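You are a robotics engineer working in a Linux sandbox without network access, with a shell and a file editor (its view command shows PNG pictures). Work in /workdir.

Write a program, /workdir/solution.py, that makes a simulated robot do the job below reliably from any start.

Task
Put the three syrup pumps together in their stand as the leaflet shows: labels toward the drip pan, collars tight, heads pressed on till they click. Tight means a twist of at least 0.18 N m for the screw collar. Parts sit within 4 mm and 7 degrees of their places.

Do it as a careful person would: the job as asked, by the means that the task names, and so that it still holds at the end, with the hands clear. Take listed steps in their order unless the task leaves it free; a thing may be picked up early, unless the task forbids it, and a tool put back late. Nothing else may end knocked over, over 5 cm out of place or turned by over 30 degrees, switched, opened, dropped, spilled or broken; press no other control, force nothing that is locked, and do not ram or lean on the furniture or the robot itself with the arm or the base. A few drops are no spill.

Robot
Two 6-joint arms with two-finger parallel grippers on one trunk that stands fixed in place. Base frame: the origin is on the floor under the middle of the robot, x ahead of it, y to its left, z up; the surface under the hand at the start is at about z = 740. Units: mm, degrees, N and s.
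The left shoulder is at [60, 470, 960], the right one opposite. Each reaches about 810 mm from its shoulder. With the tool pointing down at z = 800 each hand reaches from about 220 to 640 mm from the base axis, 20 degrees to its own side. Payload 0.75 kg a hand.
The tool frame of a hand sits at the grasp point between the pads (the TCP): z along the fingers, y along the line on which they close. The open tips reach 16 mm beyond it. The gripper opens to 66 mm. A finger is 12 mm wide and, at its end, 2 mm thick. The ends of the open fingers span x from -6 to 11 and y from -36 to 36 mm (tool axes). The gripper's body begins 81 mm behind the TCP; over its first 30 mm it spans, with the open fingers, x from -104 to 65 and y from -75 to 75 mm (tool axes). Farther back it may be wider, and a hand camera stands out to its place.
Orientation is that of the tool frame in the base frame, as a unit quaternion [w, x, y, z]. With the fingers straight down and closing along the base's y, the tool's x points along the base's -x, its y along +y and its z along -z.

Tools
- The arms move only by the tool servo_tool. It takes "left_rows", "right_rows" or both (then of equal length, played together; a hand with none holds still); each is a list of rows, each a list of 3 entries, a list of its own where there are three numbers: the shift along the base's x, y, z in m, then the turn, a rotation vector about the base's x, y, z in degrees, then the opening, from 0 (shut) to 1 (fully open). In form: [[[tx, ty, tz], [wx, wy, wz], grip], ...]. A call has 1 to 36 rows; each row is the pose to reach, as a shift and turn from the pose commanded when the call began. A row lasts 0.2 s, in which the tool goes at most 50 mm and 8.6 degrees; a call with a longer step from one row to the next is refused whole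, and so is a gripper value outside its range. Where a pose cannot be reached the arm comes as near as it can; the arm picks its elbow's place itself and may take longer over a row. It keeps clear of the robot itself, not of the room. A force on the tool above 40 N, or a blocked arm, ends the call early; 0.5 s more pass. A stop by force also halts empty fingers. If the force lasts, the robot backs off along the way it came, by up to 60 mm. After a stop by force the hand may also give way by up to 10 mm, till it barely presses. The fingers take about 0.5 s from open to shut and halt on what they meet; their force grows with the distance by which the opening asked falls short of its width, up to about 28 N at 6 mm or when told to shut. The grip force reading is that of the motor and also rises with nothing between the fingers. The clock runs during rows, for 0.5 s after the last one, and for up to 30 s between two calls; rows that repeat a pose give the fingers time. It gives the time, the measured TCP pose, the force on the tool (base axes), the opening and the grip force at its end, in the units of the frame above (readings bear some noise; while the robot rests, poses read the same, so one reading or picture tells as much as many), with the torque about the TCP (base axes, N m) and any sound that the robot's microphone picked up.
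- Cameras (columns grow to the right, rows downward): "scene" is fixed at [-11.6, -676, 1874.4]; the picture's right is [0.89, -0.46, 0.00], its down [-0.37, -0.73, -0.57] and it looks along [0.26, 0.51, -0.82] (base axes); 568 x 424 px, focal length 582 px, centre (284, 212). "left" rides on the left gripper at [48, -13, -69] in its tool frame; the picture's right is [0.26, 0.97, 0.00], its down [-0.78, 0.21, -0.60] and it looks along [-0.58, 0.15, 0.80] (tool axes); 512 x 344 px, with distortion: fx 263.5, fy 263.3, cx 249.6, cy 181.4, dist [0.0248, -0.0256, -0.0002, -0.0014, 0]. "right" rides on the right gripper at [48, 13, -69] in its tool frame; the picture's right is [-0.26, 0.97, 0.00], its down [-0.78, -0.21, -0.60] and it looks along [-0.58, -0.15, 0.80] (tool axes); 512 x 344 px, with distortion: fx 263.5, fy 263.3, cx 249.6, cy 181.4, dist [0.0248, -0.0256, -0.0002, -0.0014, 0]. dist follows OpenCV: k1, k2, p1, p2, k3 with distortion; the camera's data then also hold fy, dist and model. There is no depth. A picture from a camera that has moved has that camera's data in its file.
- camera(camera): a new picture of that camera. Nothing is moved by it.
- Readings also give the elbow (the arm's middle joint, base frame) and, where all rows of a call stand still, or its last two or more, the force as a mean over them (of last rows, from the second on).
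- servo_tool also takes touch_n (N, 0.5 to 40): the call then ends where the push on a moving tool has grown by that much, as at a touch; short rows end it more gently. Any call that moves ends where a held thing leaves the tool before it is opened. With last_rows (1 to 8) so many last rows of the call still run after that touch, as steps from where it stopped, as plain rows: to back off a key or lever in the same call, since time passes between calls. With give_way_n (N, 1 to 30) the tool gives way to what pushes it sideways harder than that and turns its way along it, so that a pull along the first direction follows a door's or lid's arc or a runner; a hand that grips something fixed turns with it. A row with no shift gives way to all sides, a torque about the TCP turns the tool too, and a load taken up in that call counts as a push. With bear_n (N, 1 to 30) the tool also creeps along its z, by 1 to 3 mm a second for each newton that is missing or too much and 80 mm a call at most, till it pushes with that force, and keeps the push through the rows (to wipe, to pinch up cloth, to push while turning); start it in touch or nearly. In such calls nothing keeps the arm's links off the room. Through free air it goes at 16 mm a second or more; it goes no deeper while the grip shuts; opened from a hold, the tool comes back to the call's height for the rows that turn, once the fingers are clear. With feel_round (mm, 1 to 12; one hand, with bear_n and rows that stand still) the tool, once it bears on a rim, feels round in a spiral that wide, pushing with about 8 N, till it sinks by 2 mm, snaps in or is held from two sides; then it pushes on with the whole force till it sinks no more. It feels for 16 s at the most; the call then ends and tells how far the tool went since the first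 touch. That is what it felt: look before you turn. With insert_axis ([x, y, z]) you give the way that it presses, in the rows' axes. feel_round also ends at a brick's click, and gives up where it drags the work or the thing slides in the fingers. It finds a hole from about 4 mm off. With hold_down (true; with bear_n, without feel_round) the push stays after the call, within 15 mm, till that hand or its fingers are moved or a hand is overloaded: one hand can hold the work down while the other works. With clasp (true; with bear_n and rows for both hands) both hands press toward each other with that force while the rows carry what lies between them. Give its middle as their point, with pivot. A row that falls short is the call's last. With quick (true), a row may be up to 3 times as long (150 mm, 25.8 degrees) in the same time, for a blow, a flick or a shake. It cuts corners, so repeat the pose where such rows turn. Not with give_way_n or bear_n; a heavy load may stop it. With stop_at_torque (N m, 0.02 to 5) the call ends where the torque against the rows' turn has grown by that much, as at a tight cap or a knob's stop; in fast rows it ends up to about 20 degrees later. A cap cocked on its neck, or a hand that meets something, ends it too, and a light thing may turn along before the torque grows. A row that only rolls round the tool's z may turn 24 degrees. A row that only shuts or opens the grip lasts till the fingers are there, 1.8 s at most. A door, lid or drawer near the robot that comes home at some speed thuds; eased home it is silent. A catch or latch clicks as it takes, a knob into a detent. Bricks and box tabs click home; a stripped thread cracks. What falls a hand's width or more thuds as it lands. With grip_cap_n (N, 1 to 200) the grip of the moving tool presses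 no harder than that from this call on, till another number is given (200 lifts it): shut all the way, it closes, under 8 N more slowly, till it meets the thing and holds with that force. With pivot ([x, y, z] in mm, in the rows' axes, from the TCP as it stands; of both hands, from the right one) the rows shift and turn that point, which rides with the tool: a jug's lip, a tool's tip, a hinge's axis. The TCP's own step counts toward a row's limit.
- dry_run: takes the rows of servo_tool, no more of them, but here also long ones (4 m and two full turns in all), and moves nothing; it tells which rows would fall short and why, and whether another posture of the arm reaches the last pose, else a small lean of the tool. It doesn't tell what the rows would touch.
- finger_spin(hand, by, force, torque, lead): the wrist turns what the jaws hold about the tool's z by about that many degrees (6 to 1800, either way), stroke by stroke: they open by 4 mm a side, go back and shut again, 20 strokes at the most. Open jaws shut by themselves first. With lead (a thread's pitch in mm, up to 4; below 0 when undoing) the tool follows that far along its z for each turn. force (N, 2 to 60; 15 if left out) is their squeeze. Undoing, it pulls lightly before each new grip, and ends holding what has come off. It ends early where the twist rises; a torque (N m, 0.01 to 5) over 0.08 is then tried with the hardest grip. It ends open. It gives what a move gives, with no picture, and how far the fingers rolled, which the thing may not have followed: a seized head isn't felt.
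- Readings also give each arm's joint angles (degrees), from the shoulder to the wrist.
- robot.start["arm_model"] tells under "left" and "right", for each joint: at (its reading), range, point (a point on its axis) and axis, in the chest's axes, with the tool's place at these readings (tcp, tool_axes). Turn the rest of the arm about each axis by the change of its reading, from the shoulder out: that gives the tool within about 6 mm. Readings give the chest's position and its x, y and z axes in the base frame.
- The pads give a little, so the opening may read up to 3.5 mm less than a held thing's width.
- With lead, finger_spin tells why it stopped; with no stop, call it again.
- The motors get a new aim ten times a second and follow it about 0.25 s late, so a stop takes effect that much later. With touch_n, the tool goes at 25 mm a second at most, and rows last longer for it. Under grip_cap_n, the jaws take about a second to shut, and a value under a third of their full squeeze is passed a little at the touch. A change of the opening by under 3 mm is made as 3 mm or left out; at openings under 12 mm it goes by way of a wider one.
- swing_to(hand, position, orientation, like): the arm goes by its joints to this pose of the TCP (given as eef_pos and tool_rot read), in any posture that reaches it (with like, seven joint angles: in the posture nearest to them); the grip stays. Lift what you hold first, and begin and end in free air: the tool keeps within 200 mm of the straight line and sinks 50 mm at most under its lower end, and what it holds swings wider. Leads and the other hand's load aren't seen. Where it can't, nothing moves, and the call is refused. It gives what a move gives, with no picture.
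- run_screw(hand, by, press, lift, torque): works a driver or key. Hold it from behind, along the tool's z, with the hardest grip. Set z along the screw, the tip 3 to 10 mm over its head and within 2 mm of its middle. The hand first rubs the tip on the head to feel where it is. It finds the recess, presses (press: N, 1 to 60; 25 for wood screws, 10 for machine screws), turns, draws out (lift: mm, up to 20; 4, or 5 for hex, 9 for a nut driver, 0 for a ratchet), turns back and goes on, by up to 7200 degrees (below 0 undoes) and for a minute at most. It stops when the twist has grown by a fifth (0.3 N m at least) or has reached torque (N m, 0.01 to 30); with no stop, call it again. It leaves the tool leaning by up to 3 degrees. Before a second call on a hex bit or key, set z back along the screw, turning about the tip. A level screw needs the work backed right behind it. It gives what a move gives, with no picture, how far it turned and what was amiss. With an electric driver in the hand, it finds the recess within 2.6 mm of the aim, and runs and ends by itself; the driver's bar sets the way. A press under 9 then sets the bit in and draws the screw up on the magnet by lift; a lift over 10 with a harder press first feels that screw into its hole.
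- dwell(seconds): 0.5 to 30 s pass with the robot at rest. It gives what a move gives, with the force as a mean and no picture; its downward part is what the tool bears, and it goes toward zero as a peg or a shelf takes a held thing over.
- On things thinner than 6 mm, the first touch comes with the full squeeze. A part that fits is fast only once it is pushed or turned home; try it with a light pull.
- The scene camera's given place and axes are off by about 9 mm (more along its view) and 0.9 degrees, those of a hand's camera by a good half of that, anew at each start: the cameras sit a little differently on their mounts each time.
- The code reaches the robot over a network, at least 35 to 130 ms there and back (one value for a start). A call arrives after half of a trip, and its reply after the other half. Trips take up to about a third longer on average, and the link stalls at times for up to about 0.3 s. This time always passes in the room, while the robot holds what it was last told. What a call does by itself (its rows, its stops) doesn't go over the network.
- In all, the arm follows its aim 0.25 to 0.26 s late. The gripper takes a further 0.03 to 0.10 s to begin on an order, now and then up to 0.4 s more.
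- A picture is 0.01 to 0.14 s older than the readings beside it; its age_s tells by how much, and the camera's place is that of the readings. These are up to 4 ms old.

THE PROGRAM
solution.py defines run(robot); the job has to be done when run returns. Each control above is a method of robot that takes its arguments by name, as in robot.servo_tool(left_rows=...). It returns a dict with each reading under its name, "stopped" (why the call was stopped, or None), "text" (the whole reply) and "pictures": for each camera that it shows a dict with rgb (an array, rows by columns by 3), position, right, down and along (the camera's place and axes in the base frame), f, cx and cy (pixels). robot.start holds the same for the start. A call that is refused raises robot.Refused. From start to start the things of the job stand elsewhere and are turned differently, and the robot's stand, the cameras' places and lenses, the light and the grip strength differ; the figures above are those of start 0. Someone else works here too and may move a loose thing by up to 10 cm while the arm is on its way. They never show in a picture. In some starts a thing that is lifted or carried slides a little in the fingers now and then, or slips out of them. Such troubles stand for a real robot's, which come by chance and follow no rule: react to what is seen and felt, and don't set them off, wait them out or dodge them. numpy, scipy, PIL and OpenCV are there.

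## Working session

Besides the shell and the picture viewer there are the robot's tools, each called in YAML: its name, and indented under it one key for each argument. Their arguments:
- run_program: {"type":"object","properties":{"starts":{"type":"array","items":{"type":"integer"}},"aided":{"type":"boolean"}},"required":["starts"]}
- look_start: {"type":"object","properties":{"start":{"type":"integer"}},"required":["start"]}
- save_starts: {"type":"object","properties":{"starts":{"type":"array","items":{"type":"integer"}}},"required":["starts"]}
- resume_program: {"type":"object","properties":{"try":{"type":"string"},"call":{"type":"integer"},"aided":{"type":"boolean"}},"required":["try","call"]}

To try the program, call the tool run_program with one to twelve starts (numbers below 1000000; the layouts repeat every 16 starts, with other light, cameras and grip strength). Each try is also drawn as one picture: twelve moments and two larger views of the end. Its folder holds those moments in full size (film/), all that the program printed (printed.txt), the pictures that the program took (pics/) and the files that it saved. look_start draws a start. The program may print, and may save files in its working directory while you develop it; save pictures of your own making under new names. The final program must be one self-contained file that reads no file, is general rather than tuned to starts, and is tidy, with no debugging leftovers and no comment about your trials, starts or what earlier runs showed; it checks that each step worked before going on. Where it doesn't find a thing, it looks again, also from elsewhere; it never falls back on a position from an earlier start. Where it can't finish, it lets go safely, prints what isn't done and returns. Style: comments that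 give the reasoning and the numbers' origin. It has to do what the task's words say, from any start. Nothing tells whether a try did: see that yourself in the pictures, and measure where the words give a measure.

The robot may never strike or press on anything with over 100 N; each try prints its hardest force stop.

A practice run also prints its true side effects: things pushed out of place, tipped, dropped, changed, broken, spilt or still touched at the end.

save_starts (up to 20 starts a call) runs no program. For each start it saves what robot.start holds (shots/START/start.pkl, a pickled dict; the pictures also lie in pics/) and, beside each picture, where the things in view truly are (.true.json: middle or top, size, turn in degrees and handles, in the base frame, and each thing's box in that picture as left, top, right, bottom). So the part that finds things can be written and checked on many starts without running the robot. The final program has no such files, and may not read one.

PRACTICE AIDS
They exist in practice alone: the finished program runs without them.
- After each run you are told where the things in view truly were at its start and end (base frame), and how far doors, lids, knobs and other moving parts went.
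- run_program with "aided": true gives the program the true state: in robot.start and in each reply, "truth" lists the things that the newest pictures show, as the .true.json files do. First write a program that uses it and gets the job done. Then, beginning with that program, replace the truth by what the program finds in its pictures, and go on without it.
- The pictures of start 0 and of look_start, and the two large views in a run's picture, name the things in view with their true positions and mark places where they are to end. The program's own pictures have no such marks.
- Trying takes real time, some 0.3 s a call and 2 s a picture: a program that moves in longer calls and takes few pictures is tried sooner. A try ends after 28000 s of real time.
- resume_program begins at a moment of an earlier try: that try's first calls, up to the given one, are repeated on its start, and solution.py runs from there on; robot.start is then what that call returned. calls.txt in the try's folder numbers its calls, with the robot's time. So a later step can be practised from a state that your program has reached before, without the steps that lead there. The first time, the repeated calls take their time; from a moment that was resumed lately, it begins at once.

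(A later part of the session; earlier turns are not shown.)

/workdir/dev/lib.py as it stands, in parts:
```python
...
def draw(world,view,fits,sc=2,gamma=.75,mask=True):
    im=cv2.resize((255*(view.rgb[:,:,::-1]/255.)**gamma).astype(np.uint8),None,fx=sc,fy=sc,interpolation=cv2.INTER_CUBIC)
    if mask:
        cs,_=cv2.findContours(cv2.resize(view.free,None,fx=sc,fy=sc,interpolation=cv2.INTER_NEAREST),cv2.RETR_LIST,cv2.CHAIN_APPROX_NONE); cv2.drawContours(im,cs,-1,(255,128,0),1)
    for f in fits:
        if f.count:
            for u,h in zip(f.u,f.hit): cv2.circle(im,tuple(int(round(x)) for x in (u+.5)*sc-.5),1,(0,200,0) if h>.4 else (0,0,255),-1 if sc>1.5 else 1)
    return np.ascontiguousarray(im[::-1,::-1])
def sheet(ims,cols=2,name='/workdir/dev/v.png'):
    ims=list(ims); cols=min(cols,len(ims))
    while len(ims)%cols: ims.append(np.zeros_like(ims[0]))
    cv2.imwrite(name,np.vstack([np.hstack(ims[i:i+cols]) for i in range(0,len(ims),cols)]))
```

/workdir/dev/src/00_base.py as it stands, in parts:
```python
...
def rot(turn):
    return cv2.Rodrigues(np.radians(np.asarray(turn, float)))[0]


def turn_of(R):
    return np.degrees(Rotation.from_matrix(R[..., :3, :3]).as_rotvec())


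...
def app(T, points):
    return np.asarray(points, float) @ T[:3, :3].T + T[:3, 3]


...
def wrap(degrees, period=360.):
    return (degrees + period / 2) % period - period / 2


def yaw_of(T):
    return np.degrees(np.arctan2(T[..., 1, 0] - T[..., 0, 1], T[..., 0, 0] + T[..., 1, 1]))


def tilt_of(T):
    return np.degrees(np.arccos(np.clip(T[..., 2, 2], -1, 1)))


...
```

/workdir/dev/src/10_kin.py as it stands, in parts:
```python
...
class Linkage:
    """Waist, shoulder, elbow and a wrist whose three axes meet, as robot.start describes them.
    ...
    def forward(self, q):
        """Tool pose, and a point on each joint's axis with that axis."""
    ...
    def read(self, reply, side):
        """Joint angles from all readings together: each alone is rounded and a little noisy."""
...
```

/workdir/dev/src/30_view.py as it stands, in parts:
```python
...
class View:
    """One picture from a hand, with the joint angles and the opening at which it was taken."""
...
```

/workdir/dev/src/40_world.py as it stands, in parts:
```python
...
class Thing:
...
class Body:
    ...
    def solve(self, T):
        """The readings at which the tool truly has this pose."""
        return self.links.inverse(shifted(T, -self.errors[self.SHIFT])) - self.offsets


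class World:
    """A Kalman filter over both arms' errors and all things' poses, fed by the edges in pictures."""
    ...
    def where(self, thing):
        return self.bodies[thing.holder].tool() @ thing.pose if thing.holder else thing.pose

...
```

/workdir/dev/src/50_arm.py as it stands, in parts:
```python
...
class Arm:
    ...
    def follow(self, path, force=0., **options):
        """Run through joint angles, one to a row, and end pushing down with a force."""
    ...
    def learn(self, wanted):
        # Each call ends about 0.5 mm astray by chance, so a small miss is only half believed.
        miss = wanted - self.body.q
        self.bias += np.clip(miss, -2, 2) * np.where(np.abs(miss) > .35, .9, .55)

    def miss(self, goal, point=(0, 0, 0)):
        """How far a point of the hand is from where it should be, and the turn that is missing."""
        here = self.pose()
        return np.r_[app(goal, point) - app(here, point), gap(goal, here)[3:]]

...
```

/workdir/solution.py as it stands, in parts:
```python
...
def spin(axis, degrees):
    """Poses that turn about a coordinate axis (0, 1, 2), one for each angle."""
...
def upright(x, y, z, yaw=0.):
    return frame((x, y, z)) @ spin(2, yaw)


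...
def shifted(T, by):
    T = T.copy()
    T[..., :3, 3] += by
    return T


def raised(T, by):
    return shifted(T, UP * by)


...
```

View /workdir/start0/pics/000_scene.png

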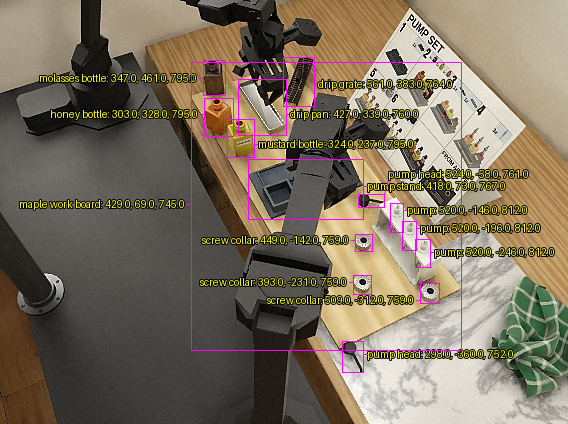

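```bash
cd /workdir; ls runs/010_start7 runs/010_start7/film; cat runs/010_start7/printed.txt; cat dev/x_n.py; cat runs/013_start6/printed.txt | head -80
```

```text
runs/010_start7:
calls.txt
film
film.png
log.pkl
pics
printed.txt
solution.py

runs/010_start7/film:
00_0s.png
01_12s.png
02_30s.png
03_52s.png
04_71s.png
05_92s.png
06_110s.png
07_124s.png
08_141s.png
09_167s.png
10_186s.png
11_207s.png
[ 0.57 -0.54  1.02 -1.97  0.19 -0.08  5.07  2.05  1.24 -0.39  2.17 -7.73  0.38  0.06 -0.09]
[ 0.43  0.06  0.18 -1.87 -1.68  1.29 -5.41  2.06  0.61 -0.57  2.71 10.48 -0.04 -0.14  0.86]
# 28 honey plan 5.0 left 81 0 36.0
  width 25.4 26 [ 0.1 -0.1 -0.3  0.   0.1 -0.1]
  inhand [-0.23  0.16 -0.09  1.73  0.22  1.28] 0.9721882
  try (0, 0) True [-0.4 -0.2 -0.3 -0.3 -0.2  0. ] [-2.5  2.6 -1.5  0.5  0.7  0.3] h 22.5 [7.4, -6.9, 4.2]
  down 8 20.8 [ -2.2   4.  -12.7   1.2   1.4   0.4] [2.7, -2.8, 8.0] 
  down 2 6.8 [-0.7  1.8 -4.8  0.6  0.7  0.5] [1.8, -0.5, 2.5] 
  down -2 5.5 [-0.4  2.1 -7.5  0.6  0.9  0.6] [-0.6, -0.1, 3.6] 
  down -4 1.5 [-0.2  1.8 -5.5  0.5  1.   0.5] [-0.4, 0.8, 2.7] 
  left [-79.31  29.86   7.65   0.05  -0.     1.92] 0.84287256
# 55 mustard plan 1.6 left 79 0 20.0
  width 25.4 26 [ 0.6  0.1 -0.3  0.  -0.1 -0.3]
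  inhand [-2.29  0.11  0.22 -1.71 -1.13 -6.09] 0.9526821
  try (0, 0) False [ 2.2 -2.6  1.2 -0.6 -0.3  0.2] [ 0.2  0.5 -5.4  0.1  0.1  0.1] h 26.4 [-1.5, 1.5, 2.5]
  try (0, 0) False [-1.2 -0.6  0.5 -0.   0.1 -0.2] [-0.9  0.5 -5.   0.3  0.1 -0. ] h 26.0 [-1.8, 2.6, 4.9]
  try (1, 0) False [ 0.2 -1.4  1.5 -0.5 -0.   0.2] [-1.9  2.1 -4.7  0.6  0.1  0.1] h 25.7 [1.6, -1.9, 4.3]
  try (-1, 0) True [-0.2  0.4 -0.6  0.1  0.1 -0.1] [-0.3  1.6 -4.9  0.3  0.2  0.3] h 25.9 [1.3, 0.0, 4.8]
  try (0, 1) False [-0.   2.1 -0.1  0.4  0.  -0. ] [-0.6  1.7 -4.9  0.5  0.2 -0.1] h 25.9 [-4.4, 3.6, 3.2]
  try (0, -1) False [ 1.2 -1.5  0.9 -0.3 -0.2  0.2] [-0.9  1.  -4.7  0.3  0.2  0.1] h 25.7 [-0.7, 1.9, 4.7]
call 135 Traceback (most recent call last):
  File "solution.py", line 1178, in dev_run
    try: job(rec)
         ~~~^^^^^
  File "solution.py", line 1198, in job
    r=move_in(H,B[i],stand,[frame((*POCKETS[i],FLOOR))],RIM-FLOOR)
  File "solution.py", line 1186, in move_in
    return (arm,)+H.insert(arm,base,seats[i],gate,within,past)
                  ~~~~~~~~^^^^^^^^^^^^^^^^^^^^^^^^^^^^^^^^^^^^
  File "solution.py", line 1111, in insert
    raise Trouble('no way in')
<run_path>.Trouble: no way in

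calls 135 cpu 4
np.set_printoptions(precision=2, suppress=True, linewidth=350)
def run(robot):
    h='right'; k=Linkage(robot.start,h)
    def go(rows): 
        r=robot.servo_tool(right_rows=[[[x/1000 for x in a],list(b),1.] for a,b in rows]); return k.read(r,h),r
    Z=(0,0,0)
    def seq(name,pre,step,n,f):
        q,r=go(pre); E=[f(q)]
        for i in range(n):
            q,r=go([step]); E.append(f(q))
        print(name,np.diff(E).round(2))
    q,r=go([((20*i,-60*i/2,-15*i),Z) for i in range(1,10)]+[((180,-270-10*i,-135),Z) for i in range(1,10)])
    seq('rx.06',[(Z,(3,0,0))],(Z,(.06,0,0)),40,lambda q:q[3])
    seq('rx.25',[(Z,(1,0,0))],(Z,(.25,0,0)),24,lambda q:q[3])
    seq('y.2',[((0,-15,0),Z)],((0,-.2,0),Z),40,lambda q:q[0]*8.7)
    seq('y.7',[((0,-5,0),Z)],((0,-.7,0),Z),24,lambda q:q[0]*8.7)
rx.06 [ 0.18  0.   -0.    0.5  -0.    0.01  0.01 -0.   -0.    0.    0.38 -0.   -0.    0.    0.02 -0.   -0.    0.03  0.39 -0.   -0.   -0.   -0.   -0.    0.   -0.    0.8  -0.01 -0.    0.    0.01 -0.   -0.   -0.   -0.    0.12  0.38 -0.   -0.   -0.  ]
rx.25 [ 0.19  0.37  0.03  0.4   0.06  0.38  0.47  0.38  0.04  0.34  0.    0.44  0.07  0.77 -0.16  0.44 -0.    0.43  0.3   0.11  0.39  0.04  0.38  0.03]
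y.2 [-0.17 -0.06  0.01 -0.04 -0.04  0.01  0.01 -0.19 -0.03  0.03 -0.16 -0.12 -0.04 -0.16 -0.36 -0.66  0.01 -0.06 -0.03  0.04 -0.03 -0.06 -0.04 -0.11 -0.2  -0.75 -0.05 -0.13 -0.29 -0.37 -0.04 -0.06 -0.24 -0.07 -1.35 -0.05 -0.05 -0.19 -0.05 -0.05]
y.7 [-0.4  -0.58 -0.26 -1.   -0.39 -1.27 -0.27 -0.34 -1.56 -0.18 -0.04 -0.88 -0.11 -1.11 -0.08 -0.05 -1.71 -0.52 -1.15 -0.79 -0.36 -0.38 -0.9  -1.29]
```

```bash
cd /workdir; cat > dev/x_n.py <<'E'
np.set_printoptions(precision=2, suppress=True, linewidth=350)
def run(robot):
    h='right'; k=Linkage(robot.start,h)
    def go(rows): 
        r=robot.servo_tool(right_rows=[[[x/1000 for x in a],list(b),1.] for a,b in rows]); return k.read(r,h),r
    Z=(0,0,0)
    def seq(name,pre,step,n,f,roll):
        q,r=go(pre); E=[f(q)]
        for i in range(n):
            d=turn_of(rot(step[1])@rot(k.forward(q)[0][:3,2]*roll))
            q,r=go([(step[0],d.tolist()),step]); E.append(f(q))
        print(name,roll,np.diff(E).round(2))
    q,r=go([((20*i,-60*i/2,-15*i),Z) for i in range(1,10)]+[((180,-270-10*i,-135),Z) for i in range(1,10)])
    for roll in (1.,):
        seq('rx.06',[(Z,(3,0,0))],(Z,(.06,0,0)),24,lambda q:q[3],roll)
        seq('y.2',[((0,-15,0),Z)],((0,-.2,0),Z),30,lambda q:q[0]*8.7,roll)
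        seq('y.7',[((0,-5,0),Z)],((0,-.7,0),Z),16,lambda q:q[0]*8.7,roll)
        seq('z.3',[((0,0,-15),Z)],((0,0,-.3),Z),24,lambda q:k.forward(q)[0][2,3],roll)
E
cat dev/src/00_base.py dev/src/10_kin.py dev/x_n.py > solution.py
```

```text
(no output)
```

run_program:
  starts: [6]
  aided: true

```text
start 6: the program ran to its end; ended at 99 s after 99 calls; force stops 0; side effects: none; picture: runs/014_start6/film.png
truly, at the start (base frame, mm): pump stand middle [380.0, 70.0, 767.0], turned -90.0 degrees; honey bottle middle [340.0, 452.0, 795.0], turned -11.0 degrees; pump middle [520.0, -145.0, 812.0], turned -90.0 degrees; mustard bottle middle [302.0, 335.0, 795.0], turned -13.0 degrees; pump middle [520.0, -195.0, 812.0], turned -90.0 degrees; molasses bottle middle [575.0, 383.0, 795.0], turned 83.0 degrees; pump middle [520.0, -245.0, 812.0], turned -90.0 degrees; drip pan middle [423.0, 397.0, 760.0], turned 98.0 degrees; drip grate middle [515.0, 340.0, 764.0], turned -90.0 degrees; screw collar middle [436.0, -161.0, 759.0], turned -109.0 degrees; pump head middle [501.0, -47.0, 761.0], turned 144.0 degrees; screw collar middle [415.0, -241.0, 759.0], turned 93.0 degrees; pump head middle [350.0, -110.0, 761.0], turned 99.0 degrees; screw collar middle [436.0, -301.0, 759.0], turned -72.0 degrees; pump head middle [301.0, -280.0, 761.0], turned 111.0 degrees; pump drainer middle [520.0, -195.0, 792.0], turned -90.0 degrees
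truly, at the end (base frame, mm): pump stand middle [380.0, 70.0, 767.0], turned -90.0 degrees; honey bottle middle [340.0, 452.0, 795.0], turned -11.0 degrees; pump middle [520.0, -145.0, 812.0], turned -90.0 degrees; mustard bottle middle [302.0, 335.0, 795.0], turned -13.0 degrees; pump middle [520.0, -195.0, 812.0], turned -90.0 degrees; molasses bottle middle [575.0, 383.0, 795.0], turned 83.0 degrees; pump middle [520.0, -245.0, 812.0], turned -90.0 degrees; drip pan middle [423.0, 397.0, 760.0], turned 98.0 degrees; drip grate middle [515.0, 340.0, 764.0], turned -90.0 degrees; screw collar middle [436.0, -161.0, 759.0], turned -109.0 degrees; pump head middle [501.0, -47.0, 761.0], turned 144.0 degrees; screw collar middle [415.0, -241.0, 759.0], turned 93.0 degrees; pump head middle [350.0, -110.0, 761.0], turned 99.0 degrees; screw collar middle [436.0, -301.0, 759.0], turned -72.0 degrees; pump head middle [301.0, -280.0, 761.0], turned 111.0 degrees; napkin middle [636.0, -498.0, 759.0], its own corners [[619.0, -576.0, 741.0], [557.0, -478.0, 741.0], [728.0, -401.0, 741.0], [760.0, -579.0, 741.0]], 32% lying open
rx.06 1.0 [ 0.42  0.17  0.05 -0.03  0.    0.12 -0.01  0.1   0.09  0.01  0.06  0.03  0.11  0.1   0.1   0.27 -0.07 -0.08  0.07  0.01  0.1   0.08  0.01  0.08]
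y.2 1.0 [ 0.03  0.08 -0.24 -0.14  0.07  0.03  0.04 -0.07 -0.33 -0.24 -0.3   0.12 -0.19 -0.35 -0.32  0.12  0.07 -0.44 -0.87 -1.05  0.12 -0.43 -0.04  0.08 -0.05  0.07 -0.65 -0.17 -0.54  0.15]
y.7 1.0 [ 0.22 -2.02  0.08 -0.93 -0.06  0.01 -2.33  0.08 -0.11 -1.15 -0.46 -1.61 -1.57 -0.11 -0.32 -0.62]
z.3 1.0 [-0.83 -0.41 -0.29 -0.53 -0.41 -1.78 -0.58 -0.71 -0.42 -1.53 -0.1  -0.23  0.08  0.02  0.02 -0.18 -0.05 -0.39 -0.17 -0.62 -0.04 -0.65 -0.14 -0.55]
```

```bash
cd /workdir; cat > dev/x_n.py <<'E'
np.set_printoptions(precision=2, suppress=True, linewidth=350)
def run(robot):
    w=World(robot.start); arm=Arm(robot,w.bodies['right']); b=arm.body
    def runup(goal,prof,dither,least=.35,h=6):
        q=b.solve(goal); up=b.solve(raised(goal,h))-q; back=np.sign(up+1e-3)*np.maximum(np.abs(up),least)
        path=[q+back*s for s in prof]
        if dither:
            path[-1]=q+np.sign(back)*[0,0,0,0,0,.9]; path.append(q)
            for p in path[:-2]: p[5]=path[-2][5]+np.sign(back[5])*.1
        arm.follow(path); return q
    for goal in (upright(480,-200,900,20)@spin(1,180), upright(520,-60,900,30)@spin(1,150)):
        arm.follow(np.linspace(b.q,b.solve(goal),12)); arm.learn(b.solve(goal))
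        for i in range(2): arm.learn(runup(goal,(1,1,.5,.15,0),1))
        for prof,d in (((1,1,.5,.15,0),0),((1,1,.5,.15,0),1),((1,1,0),1),((1,1,.75,.5,.25,0),1)):
            M=[];Q=[]
            for i in range(7):
                g=shifted(goal,np.random.default_rng(i).normal(size=3)*.7)
                q=runup(g,prof,d); M.append(arm.miss(g,(0,0,70))); Q.append(q-b.q)
            print(prof,d,'mean',np.mean(M,0)[:3],'sd',np.std(M,0)[:3],np.std(Q,0))
        for j in range(2):
            runup(goal,(1,1,.5,.15,0),1); m0=arm.miss(goal,(0,0,70))
            for h in (3,6,12,24):
                q0=b.solve(raised(goal,-(h//2 if h>3 else 0))); q=b.solve(raised(goal,-h)); arm.follow(list(np.linspace(q0,q,4)[1:])); print('  down',h,arm.miss(raised(goal,-h),(0,0,70))-m0)
E
cat dev/src/[0-5]*.py dev/x_n.py > solution.py
```

```text
(no output)
```

run_program:
  starts: [6]
  aided: true

```text
start 6: the program ran to its end; ended at 134 s after 82 calls; force stops 0; side effects: none; picture: runs/015_start6/film.png
truly, at the start (base frame, mm): pump stand middle [380.0, 70.0, 767.0], turned -90.0 degrees; honey bottle middle [340.0, 452.0, 795.0], turned -11.0 degrees; pump middle [520.0, -145.0, 812.0], turned -90.0 degrees; mustard bottle middle [302.0, 335.0, 795.0], turned -13.0 degrees; pump middle [520.0, -195.0, 812.0], turned -90.0 degrees; molasses bottle middle [575.0, 383.0, 795.0], turned 83.0 degrees; pump middle [520.0, -245.0, 812.0], turned -90.0 degrees; drip pan middle [423.0, 397.0, 760.0], turned 98.0 degrees; drip grate middle [515.0, 340.0, 764.0], turned -90.0 degrees; screw collar middle [436.0, -161.0, 759.0], turned -109.0 degrees; pump head middle [501.0, -47.0, 761.0], turned 144.0 degrees; screw collar middle [415.0, -241.0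, 759.0], turned 93.0 degrees; pump head middle [350.0, -110.0, 761.0], turned 99.0 degrees; screw collar middle [436.0, -301.0, 759.0], turned -72.0 degrees; pump head middle [301.0, -280.0, 761.0], turned 111.0 degrees; pump drainer middle [520.0, -195.0, 792.0], turned -90.0 degrees
truly, at the end (base frame, mm): pump stand middle [380.0, 70.0, 767.0], turned -90.0 degrees; honey bottle middle [340.0, 452.0, 795.0], turned -11.0 degrees; pump middle [520.0, -144.0, 812.0], turned -89.0 degrees; mustard bottle middle [302.0, 335.0, 795.0], turned -13.0 degrees; pump middle [520.0, -195.0, 812.0], turned -90.0 degrees; molasses bottle middle [575.0, 383.0, 795.0], turned 83.0 degrees; drip pan middle [423.0, 397.0, 760.0], turned 98.0 degrees; drip grate middle [515.0, 340.0, 764.0], turned -90.0 degrees; screw collar middle [436.0, -161.0, 759.0], turned -109.0 degrees; pump head middle [501.0, -47.0, 761.0], turned 144.0 degrees; screw collar middle [415.0, -241.0, 759.0], turned 93.0 degrees; pump head middle [350.0, -110.0, 761.0], turned 99.0 degrees; screw collar middle [436.0, -301.0, 759.0], turned -72.0 degrees; pump head middle [301.0, -280.0, 761.0], turned 111.0 degrees; pump drainer middle [520.0, -195.0, 792.0], turned -90.0 degrees; maple work board middle [430.0, 70.0, 745.0], turned -90.0 degrees
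(1, 1, 0.5, 0.15, 0) 0 mean [ 0.53 -0.71  0.12] sd [0.98 0.65 0.76] [0.09 0.1  0.24 0.12 0.19 0.12]
(1, 1, 0.5, 0.15, 0) 1 mean [-0.2  -1.15  0.07] sd [0.83 0.66 0.64] [0.08 0.06 0.13 0.04 0.14 0.12]
(1, 1, 0) 1 mean [-0.26 -1.3  -0.94] sd [0.56 0.58 1.11] [0.11 0.05 0.19 0.13 0.22 0.17]
(1, 1, 0.75, 0.5, 0.25, 0) 1 mean [-0.21 -1.17  0.51] sd [0.84 0.57 0.76] [0.04 0.1  0.16 0.09 0.17 0.15]
  down 3 [ 1.83 -0.75 -0.34 -0.08 -0.54  0.11]
  down 6 [ 0.2  -0.94 -1.26 -0.16 -0.08  0.17]
  down 12 [-0.31 -1.03 -3.33 -0.29  0.07  0.21]
  down 24 [-0.6  -1.03 -2.55 -0.26  0.01  0.23]
  down 3 [-0.23 -0.24  0.65 -0.16  0.23 -0.11]
  down 6 [-0.48 -0.11 -1.18 -0.12  0.2  -0.1 ]
  down 12 [-1.39 -0.49 -3.01 -0.33  0.49 -0.07]
  down 24 [-1.36 -0.32 -1.8  -0.3   0.43 -0.06]
(1, 1, 0.5, 0.15, 0) 0 mean [-1.09 -1.4  -2.62] sd [0.88 0.53 1.6 ] [0.04 0.09 0.12 0.18 0.16 0.2 ]
(1, 1, 0.5, 0.15, 0) 1 mean [-1.64 -1.35 -2.93] sd [0.44 0.73 0.77] [0.06 0.12 0.15 0.11 0.09 0.26]
(1, 1, 0) 1 mean [-1.09 -1.92 -2.43] sd [0.69 0.91 1.67] [0.07 0.1  0.2  0.16 0.19 0.16]
(1, 1, 0.75, 0.5, 0.25, 0) 1 mean [-1.3  -1.27 -3.01] sd [0.84 1.12 1.69] [0.06 0.05 0.13 0.17 0.17 0.28]
  down 3 [-0.92 -0.13 -1.05 -0.13  0.02  0.22]
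  down 6 [-1.03 -0.39 -1.04 -0.09 -0.06  0.2 ]
  down 12 [-0.88 -0.55 -1.67 -0.15  0.02  0.2 ]
  down 24 [-0.86 -0.04 -2.13 -0.18  0.    0.26]
  down 3 [-0.41  0.27 -0.82  0.06  0.    0.11]
  down 6 [-0.34  0.68 -0.65  0.08 -0.06  0.13]
  down 12 [ 0.19  0.2  -1.24 -0.22 -0.09  0.36]
  down 24 [ 0.02 -0.36 -1.96 -0.24 -0.06  0.19]
```

```bash
cd /workdir; cat >> dev/lib.py <<'E'
def load_run(name): return pickle.load(open('/workdir/runs/%s/log.pkl'%name,'rb'))
def restore(log,v):
    w=World(log['start']); s=v['world']; w.things=[]
    for i,t in enumerate(s['things']):
        x=Thing(t['kind'],slice(42+6*i,48+6*i)); x.name=t['name']; x.pose=t['pose'].copy(); x.holder=t['holder']; w.things.append(x)
    for x,t in zip(w.things,s['things']): x.base=None if t['base'] is None else w.things[t['base']]
    w.P=s['P'].astype(float); w.P=(w.P+w.P.T)/2+1e-7*np.eye(len(w.P))
    for h,b in s['bodies'].items():
        for k,x in b.items(): setattr(w.bodies[h],k,x.copy())
    K=v['K']; view=View(dict(rgb=cv2.imdecode(v['png'],1),f=K[0,0],fy=K[1,1],cx=K[0,2],cy=K[1,2]),v['side'],v['q'],v['width'])
    return w,view
E
cat > dev/u2.py <<'E'
exec(open('/workdir/dev/lib.py').read())
log=load_run(sys.argv[1]); V=log['views']
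if len(sys.argv)==2: print([(i,v['n']) for i,v in enumerate(V)]); sys.exit()
ims=[]
for i in map(int,sys.argv[2].split(',')):
    w,view=restore(log,V[i]); f=w.see(view)
    print(i,V[i]['n'],[(t.name,round(float(x.share),2),x.count) for t,x in f.items()])
    ims.append(draw(w,view,f.values(),float(sys.argv[3]) if len(sys.argv)>3 else 1.5))
sheet(ims)
E
python dev/u2.py 010_start7; python dev/u2.py 010_start7 20,21,22,26 1.6
```

```text
[(0, 3), (1, 5), (2, 7), (3, 10), (4, 12), (5, 14), (6, 17), (7, 19), (8, 22), (9, 24), (10, 26), (11, 28), (12, 31), (13, 35), (14, 40), (15, 43), (16, 46), (17, 55), (18, 57), (19, 59), (20, 65), (21, 67), (22, 70), (23, 82), (24, 94), (25, 106), (26, 114), (27, 126)]
20 65 [('pan', 0.95, 38), ('grate', 0.97, 57), ('mustard', 0.95, 104), ('molasses', 0.94, 64), ('board', 0.94, 26)]
21 67 [('stand', 0.46, 98), ('rack', 0.82, 172), ('pump', 0.74, 92), ('pump', 0.77, 153), ('pump', 0.74, 154), ('honey', 0.51, 15), ('mustard', 0.96, 104), ('head', 0.92, 138), ('head', 0.9, 134), ('collar', 0.85, 44), ('board', 0.87, 39)]
22 70 [('stand', 0.59, 112), ('rack', 0.85, 195), ('pump', 0.75, 92), ('pump', 0.77, 156), ('pump', 0.65, 158), ('honey', 0.71, 40), ('mustard', 0.94, 105), ('head', 0.88, 138), ('head', 0.88, 134), ('board', 0.77, 43)]
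26 114 [('stand', 0.6, 106), ('rack', 0.81, 184), ('pump', 0.72, 92), ('pump', 0.79, 156), ('pump', 0.71, 157), ('honey', 0.59, 26), ('mustard', 0.67, 105), ('head', 0.93, 138), ('head', 0.89, 134), ('collar', 0.97, 20), ('board', 0.78, 45)]
```

View /workdir/dev/v.png

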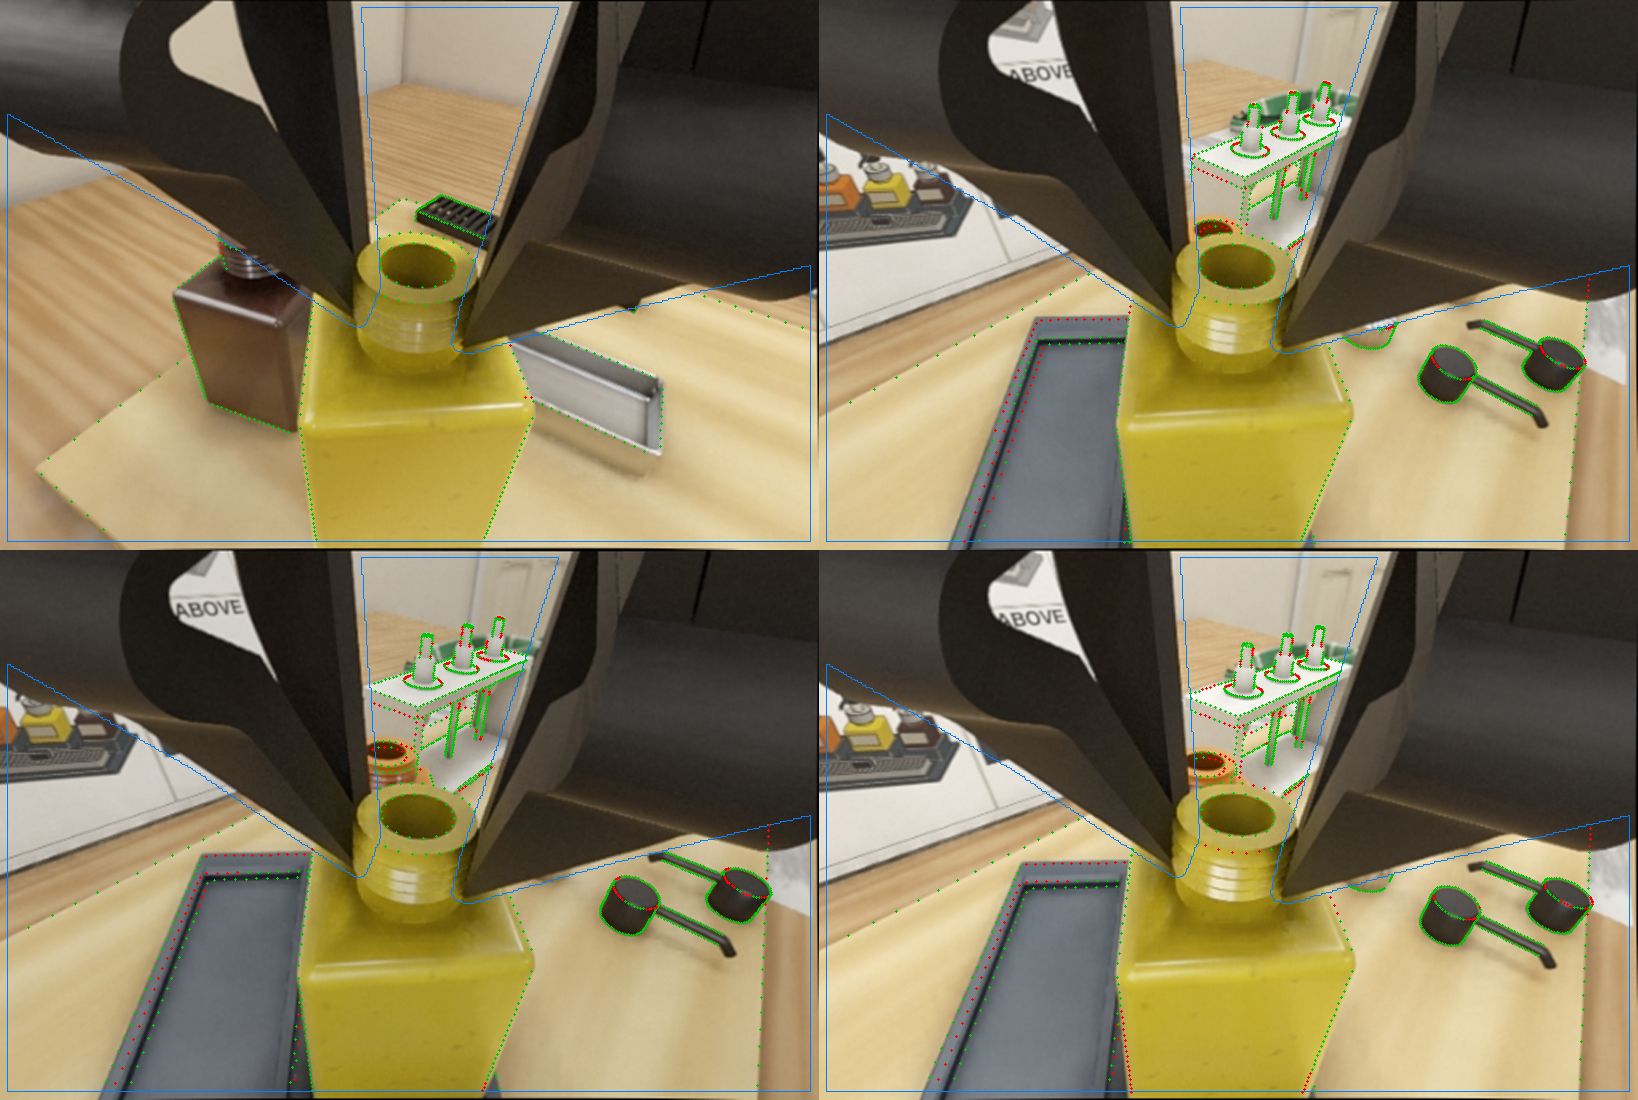

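```bash
cd /workdir; cat > dev/u3.py <<'E'
exec(open('/workdir/dev/lib.py').read())
log=load_run(sys.argv[1]); V=log['views']
for i in range(12,len(V)):
    w,view=restore(log,V[i]); f=w.see(view); T={t['name'].split()[0]+t['name'].split()[-1]:t for t in V[i]['truth']}
    s=''
    for t in w.things:
        for k,x in T.items():
            if (t.kind=='bottle' and k.startswith(t.name) and t.name!='molasses') or (t.kind=='stand' and 'stand' in k):
                P=w.where(t); c=app(P,t.shape.middle); s+=' | %s%s %s yaw %.1f tilt %.1f/%s'%(t.name,'*' if t.holder else '',(c-x['centre']).round(1),wrap(yaw_of(P)-x['yaw']),tilt_of(P),x.get('tilt'))
    print(i,s)
print(V[22]['truth'][:2])
E
python dev/u3.py 010_start7
```

```text
12  | stand [ 0.3  0.5 -0.1] yaw -0.5 tilt 0.0/0 | honey [-1.9  2.2  0.8] yaw 0.8 tilt 0.0/0
13  | stand [ 0.3  0.5 -0.1] yaw -0.5 tilt 0.0/0 | honey [-1.4  1.7  0.8] yaw 0.7 tilt 0.0/0
14  | stand [ 0.3  0.5 -0.1] yaw -0.5 tilt 0.0/0 | honey* [-0.7  2.5  1.2] yaw -1.5 tilt 0.5/0
15  | stand [ 0.3  0.5 -0.1] yaw -0.5 tilt 0.0/0 | honey* [0.7 0.2 1.5] yaw -2.9 tilt 2.4/2
16  | stand [-0.   0.4 -0.1] yaw -0.4 tilt 0.0/0 | honey* [-0.1 -0.1  1.2] yaw -2.5 tilt 0.3/1
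17  | stand [-0.   0.4 -0.1] yaw -0.4 tilt 0.0/0 | honey [ 1.4 -1.   0.1] yaw 0.4 tilt 0.1/0
18  | stand [-0.1  0.4 -0.1] yaw -0.4 tilt 0.0/0 | honey [ 1.3 -1.  -0. ] yaw 0.5 tilt 0.1/0 | mustard [-0.2  1.4  0.9] yaw 0.2 tilt 0.0/0
19  | stand [-0.1  0.4 -0.2] yaw -0.4 tilt 0.0/0 | honey [ 1.3 -1.  -0. ] yaw 0.5 tilt 0.1/0 | mustard [-0.3  1.3  0.9] yaw -0.0 tilt 0.0/0
20  | stand [-0.2  0.4 -0.2] yaw -0.4 tilt 0.0/0 | honey [ 1.3 -1.  -0.1] yaw 0.5 tilt 0.1/0 | mustard* [-0.4  0.6  1.4] yaw 0.0 tilt 0.5/0
21  | stand [-2.7  2.2 -0.2] yaw -1.0 tilt 0.0/0 | honey [-1.9  0.2 -0.1] yaw 0.1 tilt 0.1/0 | mustard* [0.7 0.3 1.2] yaw -0.1 tilt 1.3/2
22  | stand [-2.4  2.6 -0.2] yaw -0.8 tilt 0.0/0 | honey [-0.8  0.6 -0.4] yaw 0.7 tilt 0.2/0 | mustard* [ 0.6 -0.6  1.3] yaw -0.0 tilt 0.2/1
23  | stand [-2.4  2.8 -0.2] yaw -0.7 tilt 0.0/0 | honey [-0.8  0.7 -0.4] yaw 0.7 tilt 0.2/0 | mustard* [ 0.9 -0.9  1.7] yaw -0.9 tilt 0.3/1
24  | stand [-2.4  2.9 -0.2] yaw -0.7 tilt 0.0/0 | honey [-0.7  0.7 -0.5] yaw 0.9 tilt 0.3/0 | mustard* [ 0.8 -0.9  1.7] yaw -0.7 tilt 0.2/1
25  | stand [-2.4  3.  -0.1] yaw -0.7 tilt 0.0/0 | honey [-0.7  0.7 -0.6] yaw 1.1 tilt 0.4/0 | mustard* [ 1.4 -0.9  1.1] yaw -0.7 tilt 0.2/3
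26  | stand [-2.5  3.1 -0.1] yaw -0.7 tilt 0.0/0 | honey [-0.7  0.7 -0.6] yaw 1.1 tilt 0.4/0 | mustard* [ 1.3 -1.2  1.6] yaw -0.8 tilt 0.0/3
27  | stand [-2.5  3.1 -0.1] yaw -0.7 tilt 0.0/0 | honey [-0.6  0.7 -0.6] yaw 1.2 tilt 0.4/0 | mustard* [ 1.1 -1.4  1.1] yaw -1.0 tilt 0.3/2
[{'name': 'pump stand', 'centre': [433.0, -8.0, 767.0], 'size': [240.0, 140.0, 34.0], 'yaw': 135.0, 'tilt': 0, 'foot_top_z': [750.0, 784.0]}, {'name': 'honey bottle', 'centre': [466.0, -84.0, 803.0], 'size': [50.0, 50.0, 90.0], 'yaw': 136.0, 'tilt': 0, 'foot_top_z': [758.0, 848.0]}]
```

```bash
cd /workdir; cat > dev/u4.py <<'E'
exec(open('/workdir/dev/lib.py').read())
# crops of one kind, with and without fit
log=load_run(sys.argv[1]); V=log['views']; kind=sys.argv[2]; ims=[]; S=int(sys.argv[4]) if len(sys.argv)>4 else 780
for i in map(int,sys.argv[3].split(',')):
    w,view=restore(log,V[i]); f=w.see(view)
    c=[(x.count*x.scale.mean(),t) for t,x in f.items() if kind in(t.kind,t.name)]
    if not c: continue
    t=max(c,key=lambda a:a[0])[1]; x=f[t]; print(i,t.name,x.share,x.count)
    lo,hi=x.u.min(0)-8,x.u.max(0)+8; m=(lo+hi)/2; r=max((hi-lo)[0],(hi-lo)[1]*1.5)/2; sc=S/2/r
    M=np.array([[-sc,0,S/2+sc*m[0]],[0,-sc,S/3+sc*m[1]]])
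    im=cv2.warpAffine((255*(view.rgb[:,:,::-1]/255.)**.6).astype(np.uint8),M,(S,S*2//3),flags=cv2.INTER_CUBIC)
    for u,h in zip(x.u,x.hit): cv2.circle(im,tuple(np.round(M@[*u,1]).astype(int).tolist()),1,(0,200,0) if h>.4 else (0,0,255),-1)
    ims.append(im)
sheet(ims,1560//S)
E
python dev/u4.py 010_start7 stand 0,1,2,7,16,17
```

```text
0 stand 0.90962684 248
1 stand 0.832059 287
2 stand 0.84108025 254
7 stand 0.84060025 273
16 stand 0.7591177 29
```

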